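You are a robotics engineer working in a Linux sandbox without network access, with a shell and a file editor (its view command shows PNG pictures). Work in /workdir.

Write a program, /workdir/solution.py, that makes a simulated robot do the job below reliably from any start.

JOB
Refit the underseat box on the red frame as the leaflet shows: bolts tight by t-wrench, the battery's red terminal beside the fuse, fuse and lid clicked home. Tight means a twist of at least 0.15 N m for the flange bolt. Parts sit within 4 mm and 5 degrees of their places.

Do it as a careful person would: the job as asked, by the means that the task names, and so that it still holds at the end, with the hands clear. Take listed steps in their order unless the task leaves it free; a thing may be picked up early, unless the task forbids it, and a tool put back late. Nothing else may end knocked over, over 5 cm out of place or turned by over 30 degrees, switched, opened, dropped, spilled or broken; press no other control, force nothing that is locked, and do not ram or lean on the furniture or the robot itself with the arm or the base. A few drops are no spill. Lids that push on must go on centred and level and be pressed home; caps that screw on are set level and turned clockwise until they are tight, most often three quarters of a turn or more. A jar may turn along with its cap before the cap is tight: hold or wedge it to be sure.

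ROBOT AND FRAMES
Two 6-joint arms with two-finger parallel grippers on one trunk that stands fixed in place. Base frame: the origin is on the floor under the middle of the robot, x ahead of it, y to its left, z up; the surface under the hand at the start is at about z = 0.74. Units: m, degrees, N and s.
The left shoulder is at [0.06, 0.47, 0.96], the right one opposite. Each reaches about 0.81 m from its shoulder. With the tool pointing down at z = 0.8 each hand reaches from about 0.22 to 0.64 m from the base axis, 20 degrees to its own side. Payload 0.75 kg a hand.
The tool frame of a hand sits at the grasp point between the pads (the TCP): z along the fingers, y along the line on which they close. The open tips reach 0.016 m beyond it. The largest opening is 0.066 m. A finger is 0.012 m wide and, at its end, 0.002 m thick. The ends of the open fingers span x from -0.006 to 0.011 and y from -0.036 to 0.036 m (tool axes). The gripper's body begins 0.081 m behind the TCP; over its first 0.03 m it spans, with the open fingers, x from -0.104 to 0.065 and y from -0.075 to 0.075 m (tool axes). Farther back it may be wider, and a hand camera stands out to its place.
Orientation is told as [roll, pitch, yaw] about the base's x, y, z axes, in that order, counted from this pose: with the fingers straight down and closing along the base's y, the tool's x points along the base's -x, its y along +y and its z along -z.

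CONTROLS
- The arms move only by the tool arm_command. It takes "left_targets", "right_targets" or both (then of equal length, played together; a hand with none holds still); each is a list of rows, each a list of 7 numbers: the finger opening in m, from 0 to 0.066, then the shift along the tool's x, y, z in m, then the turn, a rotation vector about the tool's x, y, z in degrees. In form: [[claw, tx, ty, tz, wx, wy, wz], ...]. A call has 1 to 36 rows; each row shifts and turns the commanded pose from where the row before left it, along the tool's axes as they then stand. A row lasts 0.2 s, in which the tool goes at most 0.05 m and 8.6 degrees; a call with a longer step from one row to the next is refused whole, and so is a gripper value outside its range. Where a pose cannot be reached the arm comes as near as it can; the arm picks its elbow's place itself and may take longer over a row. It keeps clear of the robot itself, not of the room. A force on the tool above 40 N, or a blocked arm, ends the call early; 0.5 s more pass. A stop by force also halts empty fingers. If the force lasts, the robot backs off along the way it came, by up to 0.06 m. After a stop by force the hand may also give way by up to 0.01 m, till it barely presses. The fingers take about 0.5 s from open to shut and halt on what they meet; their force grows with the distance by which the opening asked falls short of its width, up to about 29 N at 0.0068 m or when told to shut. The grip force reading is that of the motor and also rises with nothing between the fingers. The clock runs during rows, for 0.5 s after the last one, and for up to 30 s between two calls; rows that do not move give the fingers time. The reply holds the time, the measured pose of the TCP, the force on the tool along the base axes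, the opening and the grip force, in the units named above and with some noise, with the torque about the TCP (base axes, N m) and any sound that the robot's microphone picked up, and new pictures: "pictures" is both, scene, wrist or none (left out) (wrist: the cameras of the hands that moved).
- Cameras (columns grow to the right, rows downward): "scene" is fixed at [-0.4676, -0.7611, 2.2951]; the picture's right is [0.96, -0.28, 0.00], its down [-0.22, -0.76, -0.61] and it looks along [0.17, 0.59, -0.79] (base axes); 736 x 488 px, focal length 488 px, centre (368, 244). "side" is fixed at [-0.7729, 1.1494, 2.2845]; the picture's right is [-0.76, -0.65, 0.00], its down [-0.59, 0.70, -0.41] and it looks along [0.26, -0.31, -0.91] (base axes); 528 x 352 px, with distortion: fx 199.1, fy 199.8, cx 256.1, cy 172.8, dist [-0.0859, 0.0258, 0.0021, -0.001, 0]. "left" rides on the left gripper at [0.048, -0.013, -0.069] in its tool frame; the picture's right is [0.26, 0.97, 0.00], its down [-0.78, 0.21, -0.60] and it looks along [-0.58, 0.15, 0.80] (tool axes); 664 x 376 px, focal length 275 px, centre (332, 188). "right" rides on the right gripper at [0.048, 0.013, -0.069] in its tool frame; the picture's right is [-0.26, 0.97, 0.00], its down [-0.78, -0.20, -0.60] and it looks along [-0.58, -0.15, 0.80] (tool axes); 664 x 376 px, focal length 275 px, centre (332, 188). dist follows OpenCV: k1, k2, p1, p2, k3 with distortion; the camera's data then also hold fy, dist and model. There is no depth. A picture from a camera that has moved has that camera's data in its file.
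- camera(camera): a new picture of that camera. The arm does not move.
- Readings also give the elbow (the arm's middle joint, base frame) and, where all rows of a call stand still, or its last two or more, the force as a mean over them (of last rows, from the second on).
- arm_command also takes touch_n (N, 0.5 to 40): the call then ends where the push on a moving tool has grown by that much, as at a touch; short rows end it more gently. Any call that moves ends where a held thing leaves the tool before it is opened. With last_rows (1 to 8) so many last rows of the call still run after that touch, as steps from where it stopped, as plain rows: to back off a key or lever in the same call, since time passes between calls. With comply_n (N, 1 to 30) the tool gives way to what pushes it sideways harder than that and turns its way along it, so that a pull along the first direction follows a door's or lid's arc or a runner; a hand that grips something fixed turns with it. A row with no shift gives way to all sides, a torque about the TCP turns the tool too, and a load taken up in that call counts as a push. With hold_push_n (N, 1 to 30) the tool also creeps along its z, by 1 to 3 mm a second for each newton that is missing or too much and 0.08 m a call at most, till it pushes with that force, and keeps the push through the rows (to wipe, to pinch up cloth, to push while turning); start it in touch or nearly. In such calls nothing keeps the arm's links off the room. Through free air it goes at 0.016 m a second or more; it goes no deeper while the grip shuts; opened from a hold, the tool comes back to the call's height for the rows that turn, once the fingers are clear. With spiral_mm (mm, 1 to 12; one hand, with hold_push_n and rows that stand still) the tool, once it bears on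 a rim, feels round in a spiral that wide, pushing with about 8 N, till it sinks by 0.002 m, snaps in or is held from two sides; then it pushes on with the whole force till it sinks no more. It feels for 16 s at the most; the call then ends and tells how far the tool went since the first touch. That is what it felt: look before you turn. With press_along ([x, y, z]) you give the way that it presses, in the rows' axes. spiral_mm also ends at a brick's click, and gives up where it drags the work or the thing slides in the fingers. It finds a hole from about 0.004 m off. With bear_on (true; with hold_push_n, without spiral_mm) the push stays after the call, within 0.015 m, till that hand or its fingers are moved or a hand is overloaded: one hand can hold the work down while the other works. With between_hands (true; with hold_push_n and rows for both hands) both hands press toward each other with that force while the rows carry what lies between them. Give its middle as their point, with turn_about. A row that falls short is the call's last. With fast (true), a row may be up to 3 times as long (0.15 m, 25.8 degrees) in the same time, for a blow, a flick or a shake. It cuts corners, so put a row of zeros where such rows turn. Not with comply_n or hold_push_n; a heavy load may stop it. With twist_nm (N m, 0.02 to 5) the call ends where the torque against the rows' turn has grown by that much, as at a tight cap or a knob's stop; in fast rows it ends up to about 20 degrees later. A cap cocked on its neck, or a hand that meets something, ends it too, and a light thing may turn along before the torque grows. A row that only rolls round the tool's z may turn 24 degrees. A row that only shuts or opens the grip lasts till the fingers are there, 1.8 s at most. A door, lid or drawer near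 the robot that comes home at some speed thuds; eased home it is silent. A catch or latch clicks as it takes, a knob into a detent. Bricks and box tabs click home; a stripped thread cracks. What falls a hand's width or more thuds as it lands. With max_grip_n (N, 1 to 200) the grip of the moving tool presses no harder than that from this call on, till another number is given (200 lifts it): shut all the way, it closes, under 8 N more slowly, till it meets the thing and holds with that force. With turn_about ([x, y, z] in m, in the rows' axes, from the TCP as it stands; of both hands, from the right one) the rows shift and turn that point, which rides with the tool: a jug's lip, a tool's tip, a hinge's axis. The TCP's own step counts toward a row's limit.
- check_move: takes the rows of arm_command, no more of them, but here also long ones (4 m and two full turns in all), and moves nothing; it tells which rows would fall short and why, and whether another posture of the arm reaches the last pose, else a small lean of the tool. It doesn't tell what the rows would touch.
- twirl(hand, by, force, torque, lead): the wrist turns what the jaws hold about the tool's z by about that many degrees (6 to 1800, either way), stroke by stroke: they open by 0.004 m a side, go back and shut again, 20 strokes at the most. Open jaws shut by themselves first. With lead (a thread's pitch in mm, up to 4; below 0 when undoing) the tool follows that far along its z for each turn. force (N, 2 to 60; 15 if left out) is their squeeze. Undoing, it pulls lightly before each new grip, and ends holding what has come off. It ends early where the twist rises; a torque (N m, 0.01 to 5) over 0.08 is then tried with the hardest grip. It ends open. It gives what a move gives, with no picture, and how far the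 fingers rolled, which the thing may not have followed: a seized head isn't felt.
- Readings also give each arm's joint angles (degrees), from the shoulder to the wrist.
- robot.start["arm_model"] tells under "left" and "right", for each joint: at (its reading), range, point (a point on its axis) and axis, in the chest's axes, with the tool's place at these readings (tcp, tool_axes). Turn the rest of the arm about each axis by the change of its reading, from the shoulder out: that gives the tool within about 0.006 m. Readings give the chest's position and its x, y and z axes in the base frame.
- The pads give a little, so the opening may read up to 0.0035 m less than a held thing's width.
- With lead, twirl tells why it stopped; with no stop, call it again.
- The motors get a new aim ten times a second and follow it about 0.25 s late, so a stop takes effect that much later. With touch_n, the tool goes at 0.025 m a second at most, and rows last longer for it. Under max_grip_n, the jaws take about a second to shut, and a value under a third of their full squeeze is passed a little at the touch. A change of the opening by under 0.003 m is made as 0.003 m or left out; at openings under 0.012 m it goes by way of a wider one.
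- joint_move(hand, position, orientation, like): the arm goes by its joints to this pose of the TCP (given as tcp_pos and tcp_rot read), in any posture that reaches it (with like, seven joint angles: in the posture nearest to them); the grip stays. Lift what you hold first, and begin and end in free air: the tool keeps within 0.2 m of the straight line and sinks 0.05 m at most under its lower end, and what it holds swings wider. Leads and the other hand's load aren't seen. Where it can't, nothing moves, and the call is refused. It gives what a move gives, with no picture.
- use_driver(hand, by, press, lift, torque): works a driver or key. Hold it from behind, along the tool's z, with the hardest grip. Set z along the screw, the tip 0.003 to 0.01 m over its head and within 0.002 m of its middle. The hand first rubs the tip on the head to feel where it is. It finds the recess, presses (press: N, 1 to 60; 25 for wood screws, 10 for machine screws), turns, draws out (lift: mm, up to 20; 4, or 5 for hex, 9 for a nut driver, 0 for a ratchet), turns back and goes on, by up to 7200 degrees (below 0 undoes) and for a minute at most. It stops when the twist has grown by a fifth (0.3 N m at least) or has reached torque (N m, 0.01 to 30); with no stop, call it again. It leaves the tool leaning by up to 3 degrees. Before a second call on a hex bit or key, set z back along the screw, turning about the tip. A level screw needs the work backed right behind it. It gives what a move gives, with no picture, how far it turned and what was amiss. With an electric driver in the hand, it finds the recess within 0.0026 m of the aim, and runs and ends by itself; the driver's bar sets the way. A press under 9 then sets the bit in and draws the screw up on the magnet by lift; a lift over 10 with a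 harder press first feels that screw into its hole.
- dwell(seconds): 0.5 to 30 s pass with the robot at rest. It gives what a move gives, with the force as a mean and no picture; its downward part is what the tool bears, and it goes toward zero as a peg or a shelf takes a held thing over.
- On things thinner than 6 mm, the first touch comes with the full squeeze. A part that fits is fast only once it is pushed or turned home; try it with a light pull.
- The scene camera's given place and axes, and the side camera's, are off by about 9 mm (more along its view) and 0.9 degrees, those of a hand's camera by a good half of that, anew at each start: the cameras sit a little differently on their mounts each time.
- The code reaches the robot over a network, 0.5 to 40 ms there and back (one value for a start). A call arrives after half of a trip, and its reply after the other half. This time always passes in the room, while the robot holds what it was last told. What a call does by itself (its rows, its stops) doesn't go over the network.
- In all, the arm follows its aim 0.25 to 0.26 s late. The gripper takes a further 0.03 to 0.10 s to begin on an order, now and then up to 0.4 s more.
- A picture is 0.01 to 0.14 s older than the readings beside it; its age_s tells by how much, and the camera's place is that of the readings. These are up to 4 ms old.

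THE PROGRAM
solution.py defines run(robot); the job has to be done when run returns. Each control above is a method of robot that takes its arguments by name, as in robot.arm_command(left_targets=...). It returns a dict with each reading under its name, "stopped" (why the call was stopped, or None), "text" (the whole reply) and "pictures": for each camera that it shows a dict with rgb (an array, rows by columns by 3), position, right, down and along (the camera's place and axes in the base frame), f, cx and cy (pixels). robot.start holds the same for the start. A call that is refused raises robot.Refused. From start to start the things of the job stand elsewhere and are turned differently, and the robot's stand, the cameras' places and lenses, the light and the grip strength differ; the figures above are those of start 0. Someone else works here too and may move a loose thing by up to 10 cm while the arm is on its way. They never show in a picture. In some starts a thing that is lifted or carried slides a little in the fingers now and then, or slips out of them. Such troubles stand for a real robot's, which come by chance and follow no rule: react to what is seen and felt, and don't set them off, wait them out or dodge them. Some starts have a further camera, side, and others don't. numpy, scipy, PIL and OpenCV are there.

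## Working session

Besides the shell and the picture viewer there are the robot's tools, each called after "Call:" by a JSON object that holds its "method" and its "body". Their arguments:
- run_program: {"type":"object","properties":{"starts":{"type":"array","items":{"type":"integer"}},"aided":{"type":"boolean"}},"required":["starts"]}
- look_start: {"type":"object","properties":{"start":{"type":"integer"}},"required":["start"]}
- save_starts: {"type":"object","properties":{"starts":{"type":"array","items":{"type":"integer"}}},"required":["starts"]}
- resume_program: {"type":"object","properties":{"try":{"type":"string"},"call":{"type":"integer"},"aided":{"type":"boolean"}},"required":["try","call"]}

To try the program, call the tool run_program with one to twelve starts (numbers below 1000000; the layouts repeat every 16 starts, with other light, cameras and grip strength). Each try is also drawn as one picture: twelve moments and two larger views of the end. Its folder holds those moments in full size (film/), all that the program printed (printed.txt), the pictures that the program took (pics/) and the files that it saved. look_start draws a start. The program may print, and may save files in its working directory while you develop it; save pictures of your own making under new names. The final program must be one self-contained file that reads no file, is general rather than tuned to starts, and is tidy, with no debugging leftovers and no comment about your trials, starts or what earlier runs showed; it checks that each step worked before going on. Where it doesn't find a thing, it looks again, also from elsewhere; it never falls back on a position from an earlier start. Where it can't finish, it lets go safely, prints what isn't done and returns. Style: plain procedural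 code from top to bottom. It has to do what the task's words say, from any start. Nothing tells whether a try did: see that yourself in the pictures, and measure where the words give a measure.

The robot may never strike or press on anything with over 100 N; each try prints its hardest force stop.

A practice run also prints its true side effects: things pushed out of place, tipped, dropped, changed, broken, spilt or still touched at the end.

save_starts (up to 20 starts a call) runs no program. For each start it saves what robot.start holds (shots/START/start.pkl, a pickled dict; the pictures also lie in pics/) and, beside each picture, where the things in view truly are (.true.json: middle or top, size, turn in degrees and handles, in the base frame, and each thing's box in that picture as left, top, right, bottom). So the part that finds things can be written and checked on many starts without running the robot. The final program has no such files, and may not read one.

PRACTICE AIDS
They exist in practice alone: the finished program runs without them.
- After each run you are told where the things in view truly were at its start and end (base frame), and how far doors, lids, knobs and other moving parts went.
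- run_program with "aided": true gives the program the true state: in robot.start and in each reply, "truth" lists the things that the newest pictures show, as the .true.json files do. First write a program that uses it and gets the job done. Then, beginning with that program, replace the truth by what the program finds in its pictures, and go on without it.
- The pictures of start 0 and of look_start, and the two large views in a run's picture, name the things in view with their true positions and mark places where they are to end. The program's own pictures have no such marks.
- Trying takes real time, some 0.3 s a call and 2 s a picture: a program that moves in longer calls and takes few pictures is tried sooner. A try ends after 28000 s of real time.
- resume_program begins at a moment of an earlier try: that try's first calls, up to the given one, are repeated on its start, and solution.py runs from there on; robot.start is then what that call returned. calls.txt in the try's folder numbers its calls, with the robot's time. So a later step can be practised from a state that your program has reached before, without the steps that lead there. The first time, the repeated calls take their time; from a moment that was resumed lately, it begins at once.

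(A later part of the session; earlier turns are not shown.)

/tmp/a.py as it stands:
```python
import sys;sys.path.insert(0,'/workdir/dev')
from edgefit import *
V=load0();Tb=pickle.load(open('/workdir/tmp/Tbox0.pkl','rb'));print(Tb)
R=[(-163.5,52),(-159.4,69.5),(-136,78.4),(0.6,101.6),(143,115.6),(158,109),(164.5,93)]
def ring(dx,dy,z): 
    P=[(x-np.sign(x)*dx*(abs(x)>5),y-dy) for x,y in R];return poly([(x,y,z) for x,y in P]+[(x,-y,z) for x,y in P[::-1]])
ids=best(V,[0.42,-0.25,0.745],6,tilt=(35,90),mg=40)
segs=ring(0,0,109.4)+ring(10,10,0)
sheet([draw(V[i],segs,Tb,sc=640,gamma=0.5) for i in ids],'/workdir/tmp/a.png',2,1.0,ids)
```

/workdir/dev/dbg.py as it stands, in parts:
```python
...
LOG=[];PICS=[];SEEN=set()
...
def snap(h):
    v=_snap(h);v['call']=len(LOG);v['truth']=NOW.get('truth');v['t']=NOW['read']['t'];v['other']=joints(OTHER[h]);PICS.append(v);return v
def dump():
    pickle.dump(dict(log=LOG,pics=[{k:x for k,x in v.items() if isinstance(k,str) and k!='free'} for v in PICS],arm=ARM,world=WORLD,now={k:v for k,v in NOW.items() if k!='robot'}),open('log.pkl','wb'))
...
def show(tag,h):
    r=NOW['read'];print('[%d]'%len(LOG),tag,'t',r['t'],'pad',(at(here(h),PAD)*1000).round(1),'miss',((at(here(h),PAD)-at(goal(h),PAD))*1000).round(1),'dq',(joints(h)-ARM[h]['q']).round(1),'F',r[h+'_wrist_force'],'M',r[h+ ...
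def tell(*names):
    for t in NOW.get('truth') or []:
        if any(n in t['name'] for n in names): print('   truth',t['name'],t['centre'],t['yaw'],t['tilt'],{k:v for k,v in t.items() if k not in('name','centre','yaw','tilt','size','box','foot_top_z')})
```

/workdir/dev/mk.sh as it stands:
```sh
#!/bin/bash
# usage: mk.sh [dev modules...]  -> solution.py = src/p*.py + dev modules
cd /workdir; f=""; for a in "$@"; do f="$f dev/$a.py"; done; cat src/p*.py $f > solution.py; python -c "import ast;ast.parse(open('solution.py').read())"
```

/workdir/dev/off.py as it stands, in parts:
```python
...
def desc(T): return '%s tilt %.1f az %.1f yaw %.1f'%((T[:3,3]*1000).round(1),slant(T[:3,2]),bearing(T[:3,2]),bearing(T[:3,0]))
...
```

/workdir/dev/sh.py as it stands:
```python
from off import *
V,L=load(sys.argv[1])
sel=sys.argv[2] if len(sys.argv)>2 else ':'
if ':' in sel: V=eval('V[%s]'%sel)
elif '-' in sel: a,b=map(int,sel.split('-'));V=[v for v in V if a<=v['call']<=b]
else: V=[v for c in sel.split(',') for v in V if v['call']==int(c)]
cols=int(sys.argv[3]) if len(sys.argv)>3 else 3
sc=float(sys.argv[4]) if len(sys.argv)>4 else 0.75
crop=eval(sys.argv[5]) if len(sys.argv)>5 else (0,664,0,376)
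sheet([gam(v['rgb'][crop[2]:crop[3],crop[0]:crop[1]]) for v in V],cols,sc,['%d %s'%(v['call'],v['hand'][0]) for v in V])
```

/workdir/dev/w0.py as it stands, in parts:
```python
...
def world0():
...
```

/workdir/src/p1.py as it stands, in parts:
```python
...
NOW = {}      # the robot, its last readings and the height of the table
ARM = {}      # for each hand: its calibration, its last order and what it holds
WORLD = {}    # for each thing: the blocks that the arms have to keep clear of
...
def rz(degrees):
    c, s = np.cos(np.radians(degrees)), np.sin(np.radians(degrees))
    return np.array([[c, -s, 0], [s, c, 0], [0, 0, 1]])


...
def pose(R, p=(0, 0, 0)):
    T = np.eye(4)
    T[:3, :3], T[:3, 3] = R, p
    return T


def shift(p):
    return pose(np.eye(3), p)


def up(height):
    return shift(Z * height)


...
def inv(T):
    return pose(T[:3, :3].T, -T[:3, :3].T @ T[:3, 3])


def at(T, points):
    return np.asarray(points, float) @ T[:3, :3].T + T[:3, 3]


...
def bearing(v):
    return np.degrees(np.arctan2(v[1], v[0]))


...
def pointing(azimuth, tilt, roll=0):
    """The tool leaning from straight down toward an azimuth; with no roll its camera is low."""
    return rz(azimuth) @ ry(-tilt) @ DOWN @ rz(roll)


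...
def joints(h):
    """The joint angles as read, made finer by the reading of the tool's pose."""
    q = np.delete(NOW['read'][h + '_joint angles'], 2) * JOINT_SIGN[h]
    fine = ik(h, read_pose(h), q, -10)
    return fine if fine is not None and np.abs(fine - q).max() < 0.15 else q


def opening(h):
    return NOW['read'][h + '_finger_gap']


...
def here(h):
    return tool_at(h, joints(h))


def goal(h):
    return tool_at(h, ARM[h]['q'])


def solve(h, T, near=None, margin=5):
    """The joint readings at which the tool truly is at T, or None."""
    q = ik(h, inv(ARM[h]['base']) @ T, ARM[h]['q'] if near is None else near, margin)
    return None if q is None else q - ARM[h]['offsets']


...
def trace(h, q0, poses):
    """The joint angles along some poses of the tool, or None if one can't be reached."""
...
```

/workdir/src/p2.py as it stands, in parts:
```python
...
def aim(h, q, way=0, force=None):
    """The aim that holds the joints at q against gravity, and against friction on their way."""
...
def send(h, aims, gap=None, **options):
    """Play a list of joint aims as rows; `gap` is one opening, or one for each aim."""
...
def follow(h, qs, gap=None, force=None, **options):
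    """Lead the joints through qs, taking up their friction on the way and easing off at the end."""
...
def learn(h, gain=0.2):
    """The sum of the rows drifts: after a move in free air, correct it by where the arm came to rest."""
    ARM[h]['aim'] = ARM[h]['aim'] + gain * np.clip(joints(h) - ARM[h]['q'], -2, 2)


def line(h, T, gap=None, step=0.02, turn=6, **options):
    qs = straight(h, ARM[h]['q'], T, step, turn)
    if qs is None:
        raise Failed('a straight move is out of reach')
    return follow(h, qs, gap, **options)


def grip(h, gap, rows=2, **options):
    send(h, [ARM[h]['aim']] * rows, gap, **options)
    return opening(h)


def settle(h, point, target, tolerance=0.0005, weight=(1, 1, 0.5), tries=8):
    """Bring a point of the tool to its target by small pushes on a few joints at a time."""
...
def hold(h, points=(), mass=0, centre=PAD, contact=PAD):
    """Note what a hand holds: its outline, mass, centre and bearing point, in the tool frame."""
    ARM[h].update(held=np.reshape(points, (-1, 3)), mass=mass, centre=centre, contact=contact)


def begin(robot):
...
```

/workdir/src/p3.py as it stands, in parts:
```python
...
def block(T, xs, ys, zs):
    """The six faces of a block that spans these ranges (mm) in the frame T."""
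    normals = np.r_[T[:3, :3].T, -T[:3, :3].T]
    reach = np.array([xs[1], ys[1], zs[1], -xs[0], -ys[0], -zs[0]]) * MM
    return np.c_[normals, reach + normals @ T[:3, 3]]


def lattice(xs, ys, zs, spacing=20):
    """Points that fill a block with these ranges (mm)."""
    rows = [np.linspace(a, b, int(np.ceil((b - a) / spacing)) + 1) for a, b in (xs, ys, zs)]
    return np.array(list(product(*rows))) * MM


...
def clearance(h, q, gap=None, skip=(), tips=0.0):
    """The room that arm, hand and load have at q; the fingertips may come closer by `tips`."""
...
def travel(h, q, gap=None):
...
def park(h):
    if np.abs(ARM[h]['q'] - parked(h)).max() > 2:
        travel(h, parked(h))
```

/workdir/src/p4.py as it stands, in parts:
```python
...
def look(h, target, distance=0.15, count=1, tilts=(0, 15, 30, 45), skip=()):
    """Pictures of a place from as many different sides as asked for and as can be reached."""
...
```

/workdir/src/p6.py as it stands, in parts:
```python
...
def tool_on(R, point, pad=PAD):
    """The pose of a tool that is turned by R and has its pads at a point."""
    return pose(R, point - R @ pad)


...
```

View /workdir/tmp/a.png

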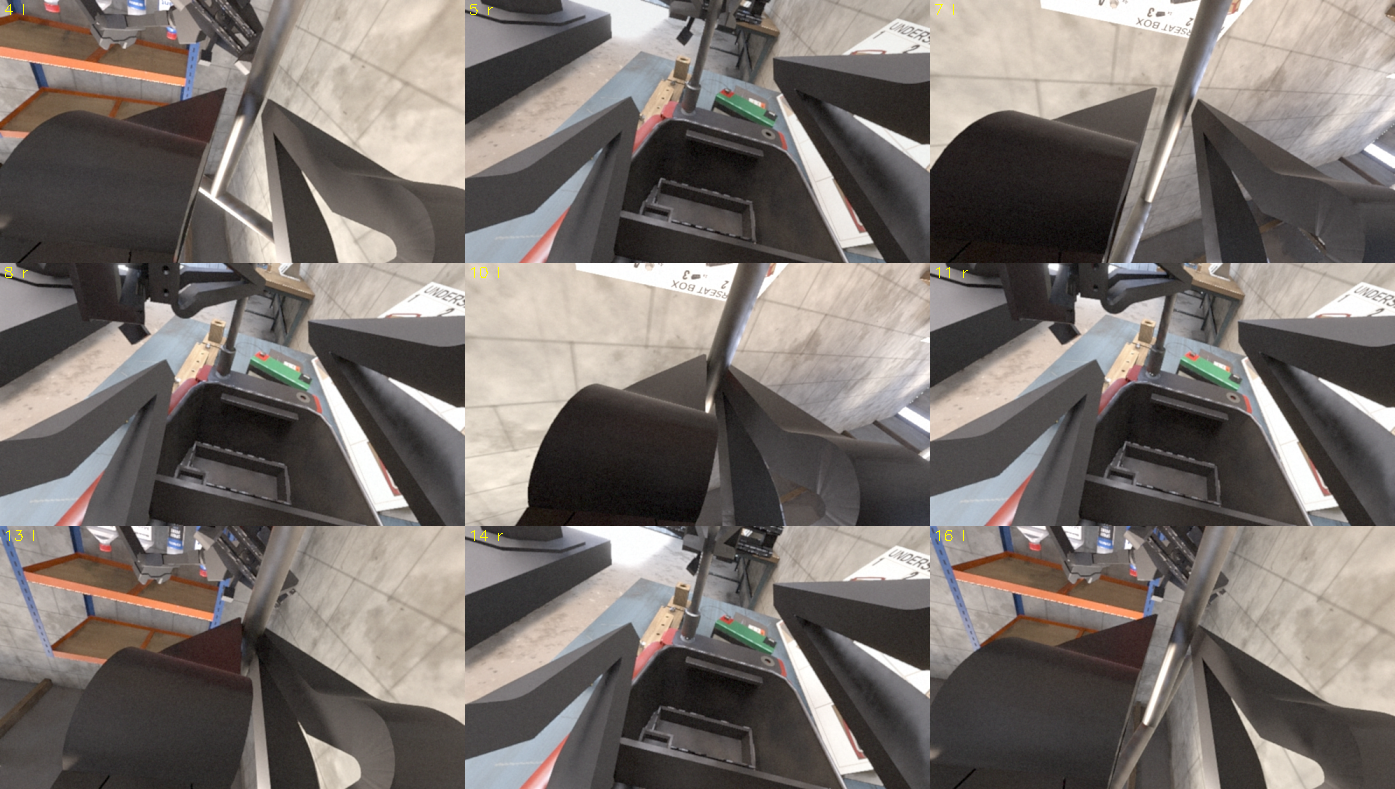

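```bash
cd /workdir
cat > dev/e15.py <<'EOF'
def run(robot):
    begin(robot);world0()
    try:
        h='left';ARM[h]['gap']=0;del WORLD['wrench']
        tip=np.array([0.1003,0.001,0.0047])
        hold(h)
        top=np.array([0.4453,0.2293,0.8766-0.0115])
        def st(tag,pic=False):
            r=NOW['read']
            if pic: snap(h)
            snap('right')
            b=[t for t in NOW['truth'] if 'bolt' in t['name'] and t['centre'][2]>0.8];w=[t for t in NOW['truth'] if 'wrench' in t['name']]
            print('[%d] %s t %.0f az %.1f tip %s F %s M %s gap %s'%(len(LOG),tag,r['t'],bearing(here(h)[:3,2]),((at(here(h),tip)-top)*1000).round(1),r[h+'_wrist_force'],r[h+'_ft_torque'],opening(h)),*[(t['centre'],t['yaw'],t['tilt']) for t in b+w])
        def path(a0,a1,dz): return trace(h,ARM[h]['q'],[tool_on(pointing(a,90),top+Z*dz,tip) for a in np.linspace(a0,a1,int(abs(a1-a0)/6)+2)[1:]])
        def swing(a0,a1,dz,**k): return follow(h,path(a0,a1,dz),**k)
        def raw(a0,a1,dz,**k):
            qs=path(a0,a1,dz);ARM[h]['q']=qs[-1];return send(h,[aim(h,q) for q in qs],**k)
        grip(h,0.02)
        for gap in(0.02,0,0.02,0):
            swing(-89,25,0.003);learn(h,0.5);grip(h,gap);M=[]
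            for a in range(25,-89,-19):
                raw(a,a-19,0.003);M.append(NOW['read'][h+'_ft_torque'][2])
            print(gap,M,np.mean(M));grip(h,0.02)
        swing(-89,-29,0.003);learn(h,0.5);settle(h,tip,top+0.003*Z);grip(h,0.066);st('wide',True);grip(h,0.04);st('40',True);grip(h,0);st('shut')
        hold(h,(),0.19,tip-0.12*X,tip)
        line(h,up(0.016)@goal(h),step=0.004);st('lift')
        swing(-29,-89,0.019);st('index')
        line(h,up(-0.018)@goal(h),step=0.004);st('lower')
        hold(h);grip(h,0.02);st('open')
        swing(-89,20,0.003);learn(h);line(h,up(0.044)@goal(h));settle(h,tip,top+0.047*Z);st('high',True);grip(h,0);st('shut')
        for a in range(20,-30,-3):
            ok=raw(a,a-3,0.047);st('lever %d'%(a-3),a%9==2)
            if not ok or abs(NOW['read'][h+'_ft_torque'][2])>2: break
    finally: dump()
EOF
dev/mk.sh dbg c1 w0 e15; tail -4 runs/024_start0/calls.txt
```

```text
449 654.8 s arm_command
450 663.7 s arm_command
451 663.7 s camera
452 663.7 s camera
```

Call:
{"method": "resume_program", "body": {"try": "024_start0", "call": 450, "aided": true}}

```text
start 0: the program ran to its end; ended at 776 s after 113 calls; force stops 0; side effects: tub wrench is still touched; picture: runs/025_start0/film.png
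truly, at the start (base frame, m): underseat box middle [0.55, -0.319, 0.795], turned -29.0 degrees; slim battery middle [0.544, 0.352, 0.787], turned -114.0 degrees; flange bolt middle [0.442, 0.474, 0.747], turned -140.0 degrees; flange bolt middle [0.388, 0.484, 0.755], turned -108.0 degrees; flange bolt middle [0.429, 0.415, 0.747], turned 37.0 degrees; fuse block middle [0.307, 0.223, 0.748], turned -166.0 degrees; battery lid middle [0.597, 0.506, 0.749], turned 169.0 degrees; short t-wrench middle [0.395, 0.54, 0.83], turned 0.0 degrees; leaflet middle [0.794, 0.387, 0.873], turned -88.0 degrees
truly, at the end (base frame, m): underseat box middle [0.496, 0.05, 0.809], turned -90.0 degrees; slim battery middle [0.544, 0.352, 0.787], turned -114.0 degrees; flange bolt middle [0.442, 0.474, 0.747], turned -140.0 degrees; flange bolt middle [0.388, 0.484, 0.755], turned -108.0 degrees; flange bolt middle [0.445, 0.232, 0.863], turned -98.0 degrees; flange bolt middle [0.363, 0.324, 0.755], turned 79.0 degrees; fuse block middle [0.307, 0.223, 0.748], turned -166.0 degrees; battery lid middle [0.597, 0.506, 0.749], turned 169.0 degrees; short t-wrench middle [0.384, 0.267, 0.958], turned -122.0 degrees; leaflet middle [0.794, 0.387, 0.873], turned -88.0 degrees
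.1 -1.4 43.3] F [3.5, -9.1, -8.5] M [0.06, -0.24, 0.27] gap 0.0 ([0.445, 0.232, 0.863], -98.0, 0) ([0.376, 0.216, 0.956], -80.0, 1)
[83] lever 8 t 766 az 8.4 tip [ 0.5 -1.2 43.4] F [4.5, -9.2, -8.3] M [-0.02, -0.23, 0.26] gap 0.0 ([0.445, 0.232, 0.863], -98.0, 0) ([0.375, 0.22, 0.956], -83.0, 1)
[85] lever 5 t 766 az 5.4 tip [-0.3 -1.4 43. ] F [3.7, -8.8, -8.8] M [-0.01, -0.3, 0.27] gap 0.0 ([0.445, 0.232, 0.863], -98.0, 0) ([0.374, 0.223, 0.956], -86.0, 1)
[87] lever 2 t 767 az 2.5 tip [-0.3 -0.5 43.3] F [4.8, -8.8, -8.1] M [-0.04, -0.31, 0.22] gap 0.0 ([0.445, 0.232, 0.863], -98.0, 0) ([0.374, 0.227, 0.956], -89.0, 1)
[90] lever -1 t 768 az -0.7 tip [ 0.6 -1.4 43.8] F [5.1, -8.3, -7.4] M [-0.01, -0.35, 0.27] gap 0.0 ([0.445, 0.232, 0.863], -98.0, 0) ([0.375, 0.231, 0.956], -92.0, 1)
[92] lever -4 t 769 az -3.8 tip [ 1.7  0.2 43.5] F [5.4, -8.3, -7.9] M [-0.06, -0.31, 0.19] gap 0.0 ([0.445, 0.232, 0.863], -98.0, 0) ([0.375, 0.236, 0.956], -95.0, 1)
[94] lever -7 t 770 az -6.8 tip [ 1.5  0.4 44.2] F [5.3, -8.6, -8.7] M [-0.07, -0.3, 0.21] gap 0.0 ([0.445, 0.232, 0.863], -98.0, 0) ([0.376, 0.24, 0.957], -98.0, 1)
[97] lever -10 t 770 az -9.7 tip [ 1.4 -0.6 44.4] F [5.3, -8.3, -8.3] M [-0.1, -0.33, 0.22] gap 0.0 ([0.445, 0.232, 0.863], -98.0, 0) ([0.376, 0.242, 0.957], -101.0, 1)
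[99] lever -13 t 771 az -12.7 tip [ 1.7 -1.1 44.3] F [4.8, -7.5, -8.6] M [-0.09, -0.32, 0.22] gap 0.0 ([0.445, 0.232, 0.863], -98.0, 0) ([0.377, 0.246, 0.956], -104.0, 0)
[101] lever -16 t 772 az -15.5 tip [ 0.8 -0.5 44.5] F [5.6, -8.4, -8.8] M [-0.12, -0.32, 0.14] gap 0.0 ([0.445, 0.232, 0.863], -98.0, 0) ([0.377, 0.249, 0.957], -107.0, 1)
[104] lever -19 t 772 az -18.8 tip [ 1.8 -0.7 44.4] F [6.4, -6.4, -8.5] M [-0.19, -0.34, 0.11] gap 0.0 ([0.445, 0.232, 0.863], -98.0, 0) ([0.379, 0.253, 0.957], -110.0, 1)
[106] lever -22 t 773 az -21.6 tip [ 1.8 -0.5 44.3] F [6.8, -6.6, -9.5] M [-0.17, -0.37, 0.17] gap 0.0 ([0.445, 0.232, 0.863], -98.0, 0) ([0.38, 0.257, 0.957], -113.0, 1)
[108] lever -25 t 774 az -24.5 tip [ 2.3 -0.1 44.3] F [7.1, -6.6, -8.0] M [-0.21, -0.3, 0.16] gap 0.0 ([0.445, 0.232, 0.863], -98.0, 0) ([0.382, 0.261, 0.957], -116.0, 1)
[111] lever -28 t 775 az -27.9 tip [ 2.4 -0.2 43.7] F [6.6, -6.3, -9.1] M [-0.24, -0.35, 0.07] gap 0.0 ([0.445, 0.232, 0.863], -98.0, 0) ([0.384, 0.264, 0.957], -119.0, 1)
[113] lever -31 t 776 az -30.9 tip [ 0.4 -0.9 45.3] F [6.0, -5.5, -8.1] M [-0.24, -0.22, 0.06] gap 0.0 ([0.445, 0.232, 0.863], -98.0, 0) ([0.384, 0.267, 0.958], -122.0, 1)
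```

```bash
cd /workdir && cut -c1-230 runs/025_start0/printed.txt | head -60
```

```text
0.02 [0.24, 0.14, 0.09, 0.16, 0.2, 0.26] 0.18166666666666667
0 [0.27, 0.2, 0.14, 0.17, 0.25, 0.31] 0.22333333333333338
0.02 [0.21, 0.2, 0.06, 0.13, 0.2, 0.27] 0.17833333333333334
0 [0.26, 0.21, 0.11, 0.19, 0.22, 0.28] 0.21166666666666667
[49] wide t 739 az -29.2 tip [-0.2 -0.6  3.2] F [0.3, 0.2, 1.5] M [0.14, 0.15, -0.01] gap 0.0661 ([0.445, 0.232, 0.863], -98.0, 0) ([0.437, 0.24, 0.948], -158.0, 8)
[52] 40 t 740 az -29.4 tip [-0.3 -0.2  2.6] F [1.2, -2.0, -1.2] M [-0.07, -0.06, 0.08] gap 0.0399 ([0.445, 0.232, 0.863], -98.0, 0) ([0.437, 0.24, 0.948], -158.0, 8)
[54] shut t 741 az -29.4 tip [ 0.3 -0.   3.3] F [1.3, -2.4, -0.2] M [0.06, 0.12, 0.12] gap 0.0046 ([0.436, 0.236, 0.948], -158.0, 7)
[56] lift t 743 az -29.0 tip [ 1.  -0.1 20. ] F [2.2, -0.7, -3.6] M [0.18, 0.23, -0.09] gap 0.0046 ([0.445, 0.232, 0.863], -98.0, 0) ([0.436, 0.236, 0.964], -158.0, 8)
[58] index t 746 az -88.3 tip [ 1.3 -0.  22.1] F [-4.6, -0.5, -2.7] M [0.08, -0.01, 0.25] gap 0.0046 ([0.445, 0.232, 0.863], -98.0, 0) ([0.445, 0.244, 0.966], 143.0, 9)
[60] lower t 748 az -88.0 tip [ 3.2 -1.2  9.8] F [0.0, 0.7, 0.8] M [-0.02, 0.11, 0.02] gap 0.0046 ([0.445, 0.232, 0.863], -98.0, 0) ([0.446, 0.244, 0.954], 143.0, 8)
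[62] open t 749 az -88.1 tip [ 4.1 -0.6  9.1] F [0.2, 0.9, 0.0] M [-0.31, -0.04, -0.13] gap 0.0196 ([0.445, 0.232, 0.863], -98.0, 0) ([0.451, 0.266, 0.945], 152.0, 25)
[71] high t 761 az 20.8 tip [ 0.2 -0.4 47.4] F [-0.4, 0.5, -1.6] M [0.1, -0.32, 0.05] gap 0.0196 ([0.445, 0.232, 0.863], -98.0, 0) ([0.375, 0.218, 0.96], -70.0, 0)
[73] shut t 763 az 20.7 tip [ 0.2 -0.1 47.3] F [-0.2, 0.4, -2.3] M [0.12, -0.27, 0.09] gap 0.0 ([0.445, 0.232, 0.863], -98.0, 0) ([0.379, 0.207, 0.96], -70.0, 0)
[76] lever 17 t 763 az 17.6 tip [-0.5 -1.9 42.8] F [3.5, -9.3, -8.5] M [0.04, -0.22, 0.29] gap 0.0 ([0.445, 0.232, 0.863], -98.0, 0) ([0.377, 0.208, 0.956], -74.0, 1)
[78] lever 14 t 764 az 14.4 tip [-0.  -1.6 42.4] F [4.0, -9.6, -7.5] M [0.05, -0.24, 0.32] gap 0.0 ([0.445, 0.232, 0.863], -98.0, 0) ([0.377, 0.212, 0.955], -77.0, 1)
[80] lever 11 t 765 az 11.4 tip [-0.1 -1.4 43.3] F [3.5, -9.1, -8.5] M [0.06, -0.24, 0.27] gap 0.0 ([0.445, 0.232, 0.863], -98.0, 0) ([0.376, 0.216, 0.956], -80.0, 1)
[83] lever 8 t 766 az 8.4 tip [ 0.5 -1.2 43.4] F [4.5, -9.2, -8.3] M [-0.02, -0.23, 0.26] gap 0.0 ([0.445, 0.232, 0.863], -98.0, 0) ([0.375, 0.22, 0.956], -83.0, 1)
[85] lever 5 t 766 az 5.4 tip [-0.3 -1.4 43. ] F [3.7, -8.8, -8.8] M [-0.01, -0.3, 0.27] gap 0.0 ([0.445, 0.232, 0.863], -98.0, 0) ([0.374, 0.223, 0.956], -86.0, 1)
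[87] lever 2 t 767 az 2.5 tip [-0.3 -0.5 43.3] F [4.8, -8.8, -8.1] M [-0.04, -0.31, 0.22] gap 0.0 ([0.445, 0.232, 0.863], -98.0, 0) ([0.374, 0.227, 0.956], -89.0, 1)
[90] lever -1 t 768 az -0.7 tip [ 0.6 -1.4 43.8] F [5.1, -8.3, -7.4] M [-0.01, -0.35, 0.27] gap 0.0 ([0.445, 0.232, 0.863], -98.0, 0) ([0.375, 0.231, 0.956], -92.0, 1)
[92] lever -4 t 769 az -3.8 tip [ 1.7  0.2 43.5] F [5.4, -8.3, -7.9] M [-0.06, -0.31, 0.19] gap 0.0 ([0.445, 0.232, 0.863], -98.0, 0) ([0.375, 0.236, 0.956], -95.0, 1)
[94] lever -7 t 770 az -6.8 tip [ 1.5  0.4 44.2] F [5.3, -8.6, -8.7] M [-0.07, -0.3, 0.21] gap 0.0 ([0.445, 0.232, 0.863], -98.0, 0) ([0.376, 0.24, 0.957], -98.0, 1)
[97] lever -10 t 770 az -9.7 tip [ 1.4 -0.6 44.4] F [5.3, -8.3, -8.3] M [-0.1, -0.33, 0.22] gap 0.0 ([0.445, 0.232, 0.863], -98.0, 0) ([0.376, 0.242, 0.957], -101.0, 1)
[99] lever -13 t 771 az -12.7 tip [ 1.7 -1.1 44.3] F [4.8, -7.5, -8.6] M [-0.09, -0.32, 0.22] gap 0.0 ([0.445, 0.232, 0.863], -98.0, 0) ([0.377, 0.246, 0.956], -104.0, 0)
[101] lever -16 t 772 az -15.5 tip [ 0.8 -0.5 44.5] F [5.6, -8.4, -8.8] M [-0.12, -0.32, 0.14] gap 0.0 ([0.445, 0.232, 0.863], -98.0, 0) ([0.377, 0.249, 0.957], -107.0, 1)
[104] lever -19 t 772 az -18.8 tip [ 1.8 -0.7 44.4] F [6.4, -6.4, -8.5] M [-0.19, -0.34, 0.11] gap 0.0 ([0.445, 0.232, 0.863], -98.0, 0) ([0.379, 0.253, 0.957], -110.0, 1)
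[106] lever -22 t 773 az -21.6 tip [ 1.8 -0.5 44.3] F [6.8, -6.6, -9.5] M [-0.17, -0.37, 0.17] gap 0.0 ([0.445, 0.232, 0.863], -98.0, 0) ([0.38, 0.257, 0.957], -113.0, 1)
[108] lever -25 t 774 az -24.5 tip [ 2.3 -0.1 44.3] F [7.1, -6.6, -8.0] M [-0.21, -0.3, 0.16] gap 0.0 ([0.445, 0.232, 0.863], -98.0, 0) ([0.382, 0.261, 0.957], -116.0, 1)
[111] lever -28 t 775 az -27.9 tip [ 2.4 -0.2 43.7] F [6.6, -6.3, -9.1] M [-0.24, -0.35, 0.07] gap 0.0 ([0.445, 0.232, 0.863], -98.0, 0) ([0.384, 0.264, 0.957], -119.0, 1)
[113] lever -31 t 776 az -30.9 tip [ 0.4 -0.9 45.3] F [6.0, -5.5, -8.1] M [-0.24, -0.22, 0.06] gap 0.0 ([0.445, 0.232, 0.863], -98.0, 0) ([0.384, 0.267, 0.958], -122.0, 1)
```

```bash
cd /workdir/dev; python sh.py 25 0:12 3 0.7
```

```text
(no output)
```

View /workdir/tmp/a.png

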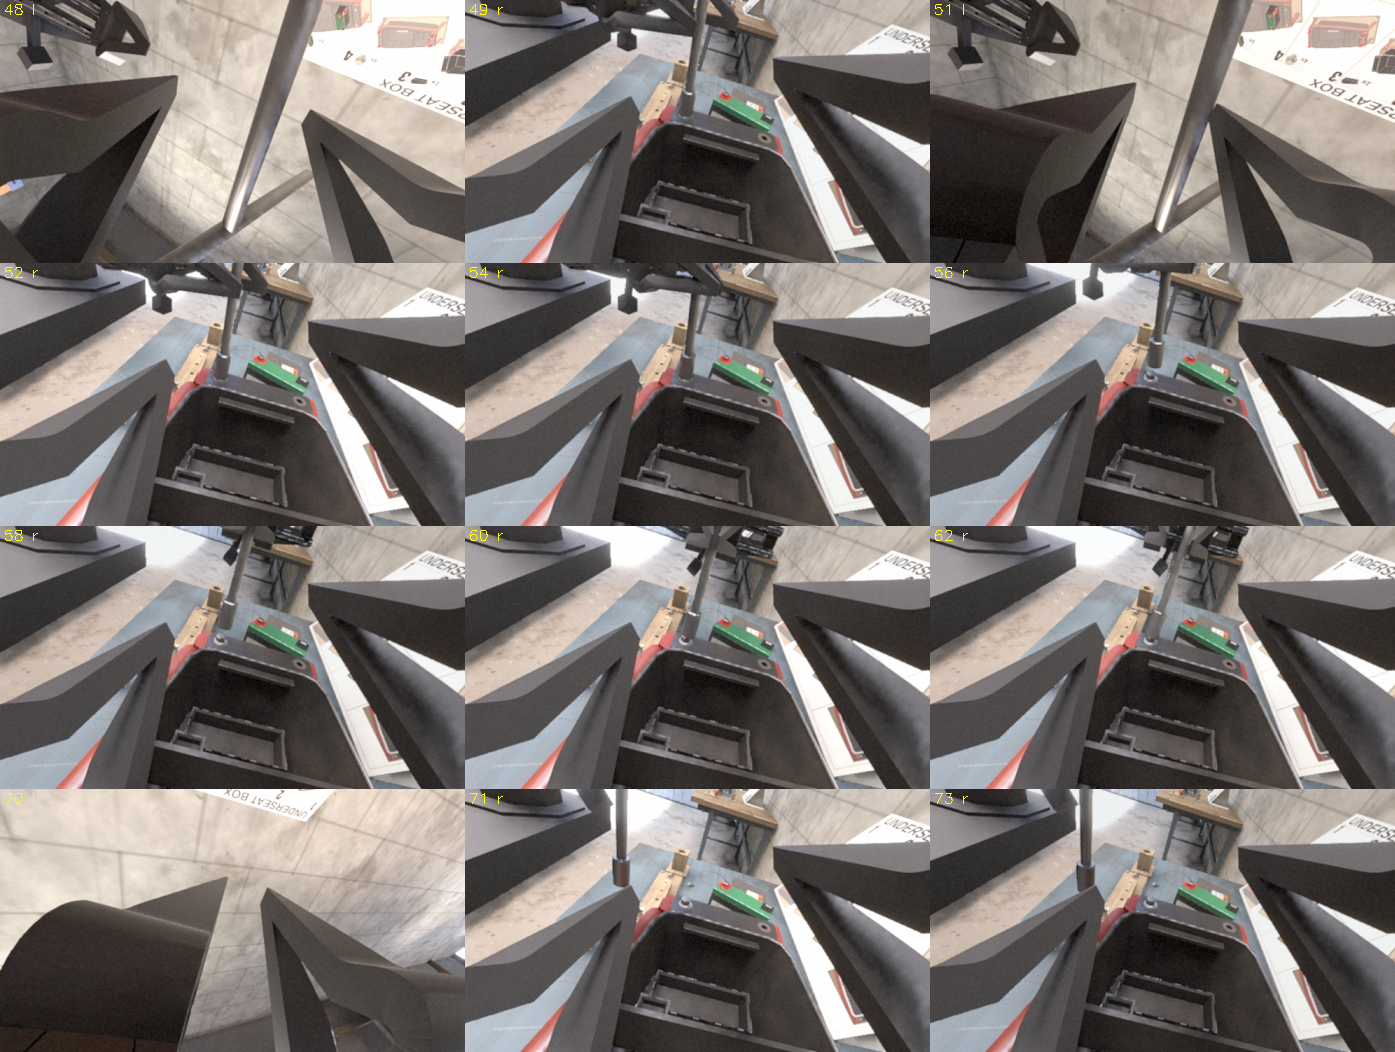

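```bash
cd /workdir
cat > dev/e16.py <<'EOF'
def run(robot):
    begin(robot);world0()
    try:
        h='left';ARM[h]['gap']=0;del WORLD['wrench']
        tip=np.array([0.1003,0.001,0.0047])
        hold(h)
        top=np.array([0.4453,0.2293,0.8655])
        def st(tag,pic=False):
            r=NOW['read']
            if pic: snap(h)
            snap('right')
            b=[t for t in NOW['truth'] if 'bolt' in t['name'] and t['centre'][2]>0.8];w=[t for t in NOW['truth'] if 'wrench' in t['name']]
            print('[%d] %s t %.0f az %.1f tip %s F %s M %s gap %s'%(len(LOG),tag,r['t'],bearing(here(h)[:3,2]),((at(here(h),tip)-top)*1000).round(1),r[h+'_wrist_force'],r[h+'_ft_torque'],opening(h)),*[(t['centre'],t['yaw'],t['tilt']) for t in b+w])
        def path(a0,a1,dz): return trace(h,ARM[h]['q'],[tool_on(pointing(a,90),top+Z*dz,tip) for a in np.linspace(a0,a1,int(abs(a1-a0)/6)+2)[1:]])
        def swing(a0,a1,dz,**k): return follow(h,path(a0,a1,dz),**k)
        def raw(a0,a1,dz,**k):
            qs=path(a0,a1,dz);ARM[h]['q']=qs[-1];return send(h,[aim(h,q) for q in qs],**k)
        grip(h,0.066);st('wide',True)
        look('right',top+0.1*Z,0.25,1,tilts=(60,70),skip=('frame',))
        swing(-89,-30,0.002);st('wide',True)
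        swing(-30,26,0.002);learn(h);st('wide',True)
        tip=np.array([0.0027+0.16,0,0.022])
        T=tool_on(pointing(26,90),top,tip)
        line(h,up(-0.06)@T);line(h,T);learn(h);settle(h,tip-0.16*X,top+0.16*Z);st('high',True);grip(h,0);st('shut',True)
        for a in range(26,-30,-2):
            ok=raw(a,a-2,0);st('lever %d'%(a-2),a%10==0)
            if not ok or abs(NOW['read'][h+'_ft_torque'][2])>2: break
        follow(h,[joints(h)]);st('ease');grip(h,0.066);st('open',True)
    finally: dump()
EOF
dev/mk.sh dbg c1 w0 e16; sed -n '392,397p' runs/024_start0/calls.txt
```

```text
392 525.2 s camera
393 526.4 s arm_command
394 535.7 s arm_command
395 535.7 s camera
396 535.8 s camera
397 537.7 s arm_command
```

Call:
{"method": "resume_program", "body": {"try": "024_start0", "call": 394, "aided": true}}

```text
start 0: the program ran to its end; ended at 578 s after 88 calls; force stops 0; side effects: none; picture: runs/026_start0/film.png
truly, at the start (base frame, m): underseat box middle [0.55, -0.319, 0.795], turned -29.0 degrees; slim battery middle [0.544, 0.352, 0.787], turned -114.0 degrees; flange bolt middle [0.442, 0.474, 0.747], turned -140.0 degrees; flange bolt middle [0.388, 0.484, 0.755], turned -108.0 degrees; flange bolt middle [0.429, 0.415, 0.747], turned 37.0 degrees; fuse block middle [0.307, 0.223, 0.748], turned -166.0 degrees; battery lid middle [0.597, 0.506, 0.749], turned 169.0 degrees; short t-wrench middle [0.395, 0.54, 0.83], turned 0.0 degrees; leaflet middle [0.794, 0.387, 0.873], turned -88.0 degrees
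truly, at the end (base frame, m): underseat box middle [0.496, 0.05, 0.809], turned -90.0 degrees; slim battery middle [0.544, 0.352, 0.787], turned -114.0 degrees; flange bolt middle [0.388, 0.484, 0.755], turned -108.0 degrees; flange bolt middle [0.363, 0.324, 0.755], turned 79.0 degrees; fuse block middle [0.307, 0.223, 0.748], turned -166.0 degrees; battery lid middle [0.597, 0.506, 0.749], turned 169.0 degrees; short t-wrench middle [0.445, 0.232, 0.948], turned 159.0 degrees; leaflet middle [0.794, 0.387, 0.873], turned -88.0 degrees
 ([0.445, 0.232, 0.947], -174.0, 0)
[50] lever 0 t 563 az 0.7 tip [ 0.8 -1.2 -0.8] F [1.8, -7.8, 0.4] M [-0.04, -0.21, 0.58] gap 0.0091 ([0.445, 0.232, 0.947], -176.0, 0)
[53] lever -2 t 564 az -1.7 tip [ 1.5 -1.9 -0.8] F [0.1, -6.7, -0.6] M [-0.03, -0.17, 0.66] gap 0.0091 ([0.445, 0.232, 0.947], -177.0, 0)
[55] lever -4 t 564 az -3.4 tip [ 1.1 -1.6 -0.9] F [1.5, -8.0, 0.2] M [-0.05, -0.25, 0.6] gap 0.0095 ([0.445, 0.232, 0.947], -179.0, 0)
[57] lever -6 t 565 az -5.4 tip [ 0.9 -2.1 -1. ] F [1.5, -7.0, -0.4] M [-0.07, -0.26, 0.7] gap 0.0095 ([0.445, 0.232, 0.947], -179.0, 0)
[59] lever -8 t 566 az -7.3 tip [ 0.8 -2.  -0.8] F [2.0, -7.1, 0.7] M [-0.09, -0.2, 0.68] gap 0.0095 ([0.445, 0.232, 0.947], 179.0, 0)
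[61] lever -10 t 567 az -9.6 tip [ 1.  -3.  -0.8] F [-0.1, -7.0, -0.4] M [-0.07, -0.09, 0.71] gap 0.0095 ([0.445, 0.232, 0.947], 176.0, 0)
[64] lever -12 t 568 az -11.6 tip [ 1.7 -3.5 -0.6] F [0.2, -5.9, 0.5] M [-0.13, -0.04, 0.73] gap 0.0095 ([0.446, 0.232, 0.947], 174.0, 0)
[66] lever -14 t 568 az -13.6 tip [ 1.1 -2.2 -0.7] F [1.6, -6.1, 0.5] M [-0.04, 0.03, 0.62] gap 0.0095 ([0.446, 0.232, 0.947], 173.0, 0)
[68] lever -16 t 569 az -15.7 tip [ 1.6 -3.3 -0.8] F [-0.6, -4.7, 0.4] M [-0.16, 0.0, 0.78] gap 0.0095 ([0.446, 0.232, 0.947], 170.0, 1)
[70] lever -18 t 570 az -17.5 tip [ 1.5 -2.9 -0.6] F [1.6, -6.4, -0.5] M [-0.15, -0.2, 0.79] gap 0.0095 ([0.446, 0.232, 0.947], 169.0, 0)
[72] lever -20 t 571 az -19.7 tip [ 1.  -1.9 -0.9] F [0.6, -6.0, 0.2] M [-0.2, -0.31, 0.83] gap 0.0095 ([0.446, 0.232, 0.947], 166.0, 1)
[75] lever -22 t 571 az -21.8 tip [ 0.4 -1.6 -1.6] F [2.0, -5.7, 0.5] M [-0.19, -0.26, 0.81] gap 0.0095 ([0.446, 0.232, 0.947], 164.0, 1)
[77] lever -24 t 572 az -23.6 tip [ 0.9 -2.7 -0.9] F [-0.4, -5.4, 0.1] M [-0.11, -0.02, 0.84] gap 0.0095 ([0.446, 0.232, 0.947], 163.0, 1)
[79] lever -26 t 573 az -25.6 tip [ 0.5 -2.8 -1.3] F [2.3, -5.7, -0.7] M [-0.26, -0.35, 0.79] gap 0.0095 ([0.446, 0.232, 0.947], 161.0, 1)
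[81] lever -28 t 574 az -27.6 tip [ 1.  -2.8 -0.7] F [0.3, -4.8, -0.1] M [-0.12, 0.0, 0.84] gap 0.0095 ([0.446, 0.232, 0.947], 158.0, 1)
[83] lever -30 t 574 az -29.7 tip [ 0.8 -2.9 -0.9] F [-0.9, -3.8, 0.4] M [-0.14, -0.01, 0.87] gap 0.0095 ([0.446, 0.232, 0.947], 157.0, 1)
[85] ease t 576 az -29.7 tip [ 0.8 -3.  -0.7] F [-6.0, 2.0, 1.4] M [0.09, 0.14, 0.49] gap 0.0095 ([0.446, 0.232, 0.947], 156.0, 1)
[88] open t 578 az -29.7 tip [ 0.9 -2.8 -0.8] F [-0.5, 0.6, -0.6] M [-0.13, -0.13, 0.08] gap 0.0661 ([0.445, 0.232, 0.948], 159.0, 0)
```

```bash
cd /workdir && cut -c1-230 runs/026_start0/printed.txt | head -60
```

```text
[5] wide t 538 az -89.3 tip [ 0.5 -2.8  3.2] F [-2.1, 0.2, -1.0] M [-0.17, -0.03, -0.04] gap 0.0655 ([0.445, 0.232, 0.948], -156.0, 0)
[10] wide t 543 az -29.9 tip [ 0.4 -1.4  1.3] F [2.1, -0.2, -1.8] M [0.09, 0.08, -0.07] gap 0.0655 ([0.445, 0.232, 0.948], -156.0, 0)
[13] wide t 546 az 26.0 tip [-0.5  0.3  2.8] F [-3.2, 6.2, 1.8] M [-0.11, 0.22, -0.2] gap 0.0655 ([0.445, 0.232, 0.948], -156.0, 0)
[19] high t 551 az 26.0 tip [ 0.  -0.2 -0.9] F [-0.3, 1.5, -1.3] M [-0.02, 0.14, -0.22] gap 0.0655 ([0.445, 0.232, 0.948], -156.0, 0)
[22] shut t 553 az 26.1 tip [-0.3 -0.1 -0.9] F [-0.5, 1.2, -0.4] M [0.07, -0.09, -0.05] gap 0.0088 ([0.445, 0.232, 0.947], -154.0, 0)
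[24] lever 24 t 553 az 24.5 tip [ 0.6 -0.7 -0.9] F [4.6, -9.1, 0.6] M [0.04, -0.13, 0.31] gap 0.0088 ([0.445, 0.231, 0.947], -155.0, 0)
[26] lever 22 t 554 az 22.5 tip [ 0.3 -1.  -0.7] F [3.9, -9.5, 0.5] M [0.09, -0.15, 0.3] gap 0.0088 ([0.445, 0.231, 0.948], -157.0, 0)
[28] lever 20 t 555 az 20.5 tip [ 0.2 -1.4 -0.7] F [2.9, -8.5, -0.4] M [0.01, -0.09, 0.39] gap 0.0088 ([0.445, 0.232, 0.947], -159.0, 0)
[31] lever 18 t 556 az 18.9 tip [ 0.4 -1.1 -0.8] F [4.1, -8.5, 0.6] M [0.01, -0.1, 0.45] gap 0.0088 ([0.445, 0.232, 0.947], -160.0, 0)
[33] lever 16 t 556 az 16.7 tip [ 0.9 -1.  -0.6] F [3.1, -8.5, 0.1] M [-0.01, -0.07, 0.41] gap 0.0088 ([0.445, 0.232, 0.947], -162.0, 0)
[35] lever 14 t 557 az 14.6 tip [ 0.3 -0.9 -0.9] F [2.8, -8.4, -0.3] M [-0.03, -0.07, 0.51] gap 0.0088 ([0.445, 0.232, 0.947], -164.0, 0)
[37] lever 12 t 558 az 12.6 tip [ 1.  -0.6 -0.9] F [1.7, -7.4, 0.6] M [-0.01, -0.08, 0.53] gap 0.0088 ([0.445, 0.232, 0.947], -166.0, 0)
[39] lever 10 t 559 az 10.5 tip [ 1.  -1.4 -0.5] F [2.2, -7.7, -0.2] M [-0.04, -0.09, 0.55] gap 0.0088 ([0.445, 0.232, 0.947], -167.0, 0)
[42] lever 8 t 560 az 8.4 tip [ 1.  -1.1 -0.9] F [2.6, -7.8, 0.3] M [-0.03, -0.16, 0.5] gap 0.0088 ([0.445, 0.232, 0.947], -169.0, 0)
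[44] lever 6 t 561 az 6.7 tip [ 0.9 -1.2 -0.9] F [1.5, -7.3, -0.6] M [0.03, -0.25, 0.54] gap 0.0091 ([0.445, 0.232, 0.947], -170.0, 0)
[46] lever 4 t 561 az 4.5 tip [ 0.3 -0.6 -0.8] F [2.8, -8.3, -0.4] M [-0.07, -0.12, 0.57] gap 0.0091 ([0.445, 0.232, 0.947], -172.0, 0)
[48] lever 2 t 562 az 2.5 tip [ 0.9 -1.2 -0.9] F [0.3, -7.2, 0.2] M [-0.04, -0.12, 0.59] gap 0.0091 ([0.445, 0.232, 0.947], -174.0, 0)
[50] lever 0 t 563 az 0.7 tip [ 0.8 -1.2 -0.8] F [1.8, -7.8, 0.4] M [-0.04, -0.21, 0.58] gap 0.0091 ([0.445, 0.232, 0.947], -176.0, 0)
[53] lever -2 t 564 az -1.7 tip [ 1.5 -1.9 -0.8] F [0.1, -6.7, -0.6] M [-0.03, -0.17, 0.66] gap 0.0091 ([0.445, 0.232, 0.947], -177.0, 0)
[55] lever -4 t 564 az -3.4 tip [ 1.1 -1.6 -0.9] F [1.5, -8.0, 0.2] M [-0.05, -0.25, 0.6] gap 0.0095 ([0.445, 0.232, 0.947], -179.0, 0)
[57] lever -6 t 565 az -5.4 tip [ 0.9 -2.1 -1. ] F [1.5, -7.0, -0.4] M [-0.07, -0.26, 0.7] gap 0.0095 ([0.445, 0.232, 0.947], -179.0, 0)
[59] lever -8 t 566 az -7.3 tip [ 0.8 -2.  -0.8] F [2.0, -7.1, 0.7] M [-0.09, -0.2, 0.68] gap 0.0095 ([0.445, 0.232, 0.947], 179.0, 0)
[61] lever -10 t 567 az -9.6 tip [ 1.  -3.  -0.8] F [-0.1, -7.0, -0.4] M [-0.07, -0.09, 0.71] gap 0.0095 ([0.445, 0.232, 0.947], 176.0, 0)
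[64] lever -12 t 568 az -11.6 tip [ 1.7 -3.5 -0.6] F [0.2, -5.9, 0.5] M [-0.13, -0.04, 0.73] gap 0.0095 ([0.446, 0.232, 0.947], 174.0, 0)
[66] lever -14 t 568 az -13.6 tip [ 1.1 -2.2 -0.7] F [1.6, -6.1, 0.5] M [-0.04, 0.03, 0.62] gap 0.0095 ([0.446, 0.232, 0.947], 173.0, 0)
[68] lever -16 t 569 az -15.7 tip [ 1.6 -3.3 -0.8] F [-0.6, -4.7, 0.4] M [-0.16, 0.0, 0.78] gap 0.0095 ([0.446, 0.232, 0.947], 170.0, 1)
[70] lever -18 t 570 az -17.5 tip [ 1.5 -2.9 -0.6] F [1.6, -6.4, -0.5] M [-0.15, -0.2, 0.79] gap 0.0095 ([0.446, 0.232, 0.947], 169.0, 0)
[72] lever -20 t 571 az -19.7 tip [ 1.  -1.9 -0.9] F [0.6, -6.0, 0.2] M [-0.2, -0.31, 0.83] gap 0.0095 ([0.446, 0.232, 0.947], 166.0, 1)
[75] lever -22 t 571 az -21.8 tip [ 0.4 -1.6 -1.6] F [2.0, -5.7, 0.5] M [-0.19, -0.26, 0.81] gap 0.0095 ([0.446, 0.232, 0.947], 164.0, 1)
[77] lever -24 t 572 az -23.6 tip [ 0.9 -2.7 -0.9] F [-0.4, -5.4, 0.1] M [-0.11, -0.02, 0.84] gap 0.0095 ([0.446, 0.232, 0.947], 163.0, 1)
[79] lever -26 t 573 az -25.6 tip [ 0.5 -2.8 -1.3] F [2.3, -5.7, -0.7] M [-0.26, -0.35, 0.79] gap 0.0095 ([0.446, 0.232, 0.947], 161.0, 1)
[81] lever -28 t 574 az -27.6 tip [ 1.  -2.8 -0.7] F [0.3, -4.8, -0.1] M [-0.12, 0.0, 0.84] gap 0.0095 ([0.446, 0.232, 0.947], 158.0, 1)
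[83] lever -30 t 574 az -29.7 tip [ 0.8 -2.9 -0.9] F [-0.9, -3.8, 0.4] M [-0.14, -0.01, 0.87] gap 0.0095 ([0.446, 0.232, 0.947], 157.0, 1)
[85] ease t 576 az -29.7 tip [ 0.8 -3.  -0.7] F [-6.0, 2.0, 1.4] M [0.09, 0.14, 0.49] gap 0.0095 ([0.446, 0.232, 0.947], 156.0, 1)
[88] open t 578 az -29.7 tip [ 0.9 -2.8 -0.8] F [-0.5, 0.6, -0.6] M [-0.13, -0.13, 0.08] gap 0.0661 ([0.445, 0.232, 0.948], 159.0, 0)
```

```bash
cd /workdir
tail -3 runs/026_start0/calls.txt
cat > dev/e17.py <<'EOF'
def run(robot):
    begin(robot);world0()
    try:
        h='left';del WORLD['wrench']
        top=np.array([0.4453,0.2293,0.8655]);tip=np.array([0.1003,0,0.0047])
        line(h,up(-0.06)@goal(h));line(h,tool_on(pointing(-30,90),top,tip));learn(h);settle(h,tip-0.1*X,top+0.1*Z);grip(h,0);show('shut',h)
        G=inv(here(h))@pose(rz(159),top);tip=G[:3,3];print(desc(G))
        hold(h,at(G,np.r_[lattice((0,0),(0,0),(0,160)),lattice((-90,90),(0,0),(160,160))]),0.19,at(G,[0,0,0.12]),tip)
        line(h,up(0.04)@goal(h),step=0.005);show('up',h);snap(h);snap('right');tell('wrench')
        park('right')
        W=np.array([0.396,0.537,0.748])
        for az in range(-180,180,15):
            T=tool_on(pointing(az,90),W,tip);q=solve(h,T);q2=solve(h,up(0.06)@T)
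            if q is not None and q2 is not None: print(az,q.round(),q2.round(),clearance(h,q,0.04,('load',)))
        T=tool_on(pointing(60,90),W,tip)
        travel(h,solve(h,up(0.075)@T));line(h,up(0.053)@T,step=0.008);learn(h);settle(h,tip,W+0.053*Z);snap(h);tell('wrench')
        line(h,up(0.035)@T,step=0.003);show('in',h);line(h,up(0.001)@T,step=0.006);show('down',h);snap(h);tell('wrench')
        hold(h);grip(h,0.04);line(h,T@up(-0.06));snap(h);tell('wrench');world0()
        WORLD['wrench']=[block(shift(W),(-90,90),(-90,90),(150,170)),WORLD['wrench'][0]]
        # battery
        B=pose(rz(-114),[0.5455,0.349,0.74])
        look(h,at(B,[0,0,0.087]),0.2,2,skip=('battery',))
        look(h,[0.494,0.159,0.79],0.22,3,tilts=(0,10,20),skip=('frame',))
    finally: dump()
EOF
dev/mk.sh dbg c1 w0 e17
```

```text
480 577.9 s arm_command
481 577.9 s camera
482 577.9 s camera
```

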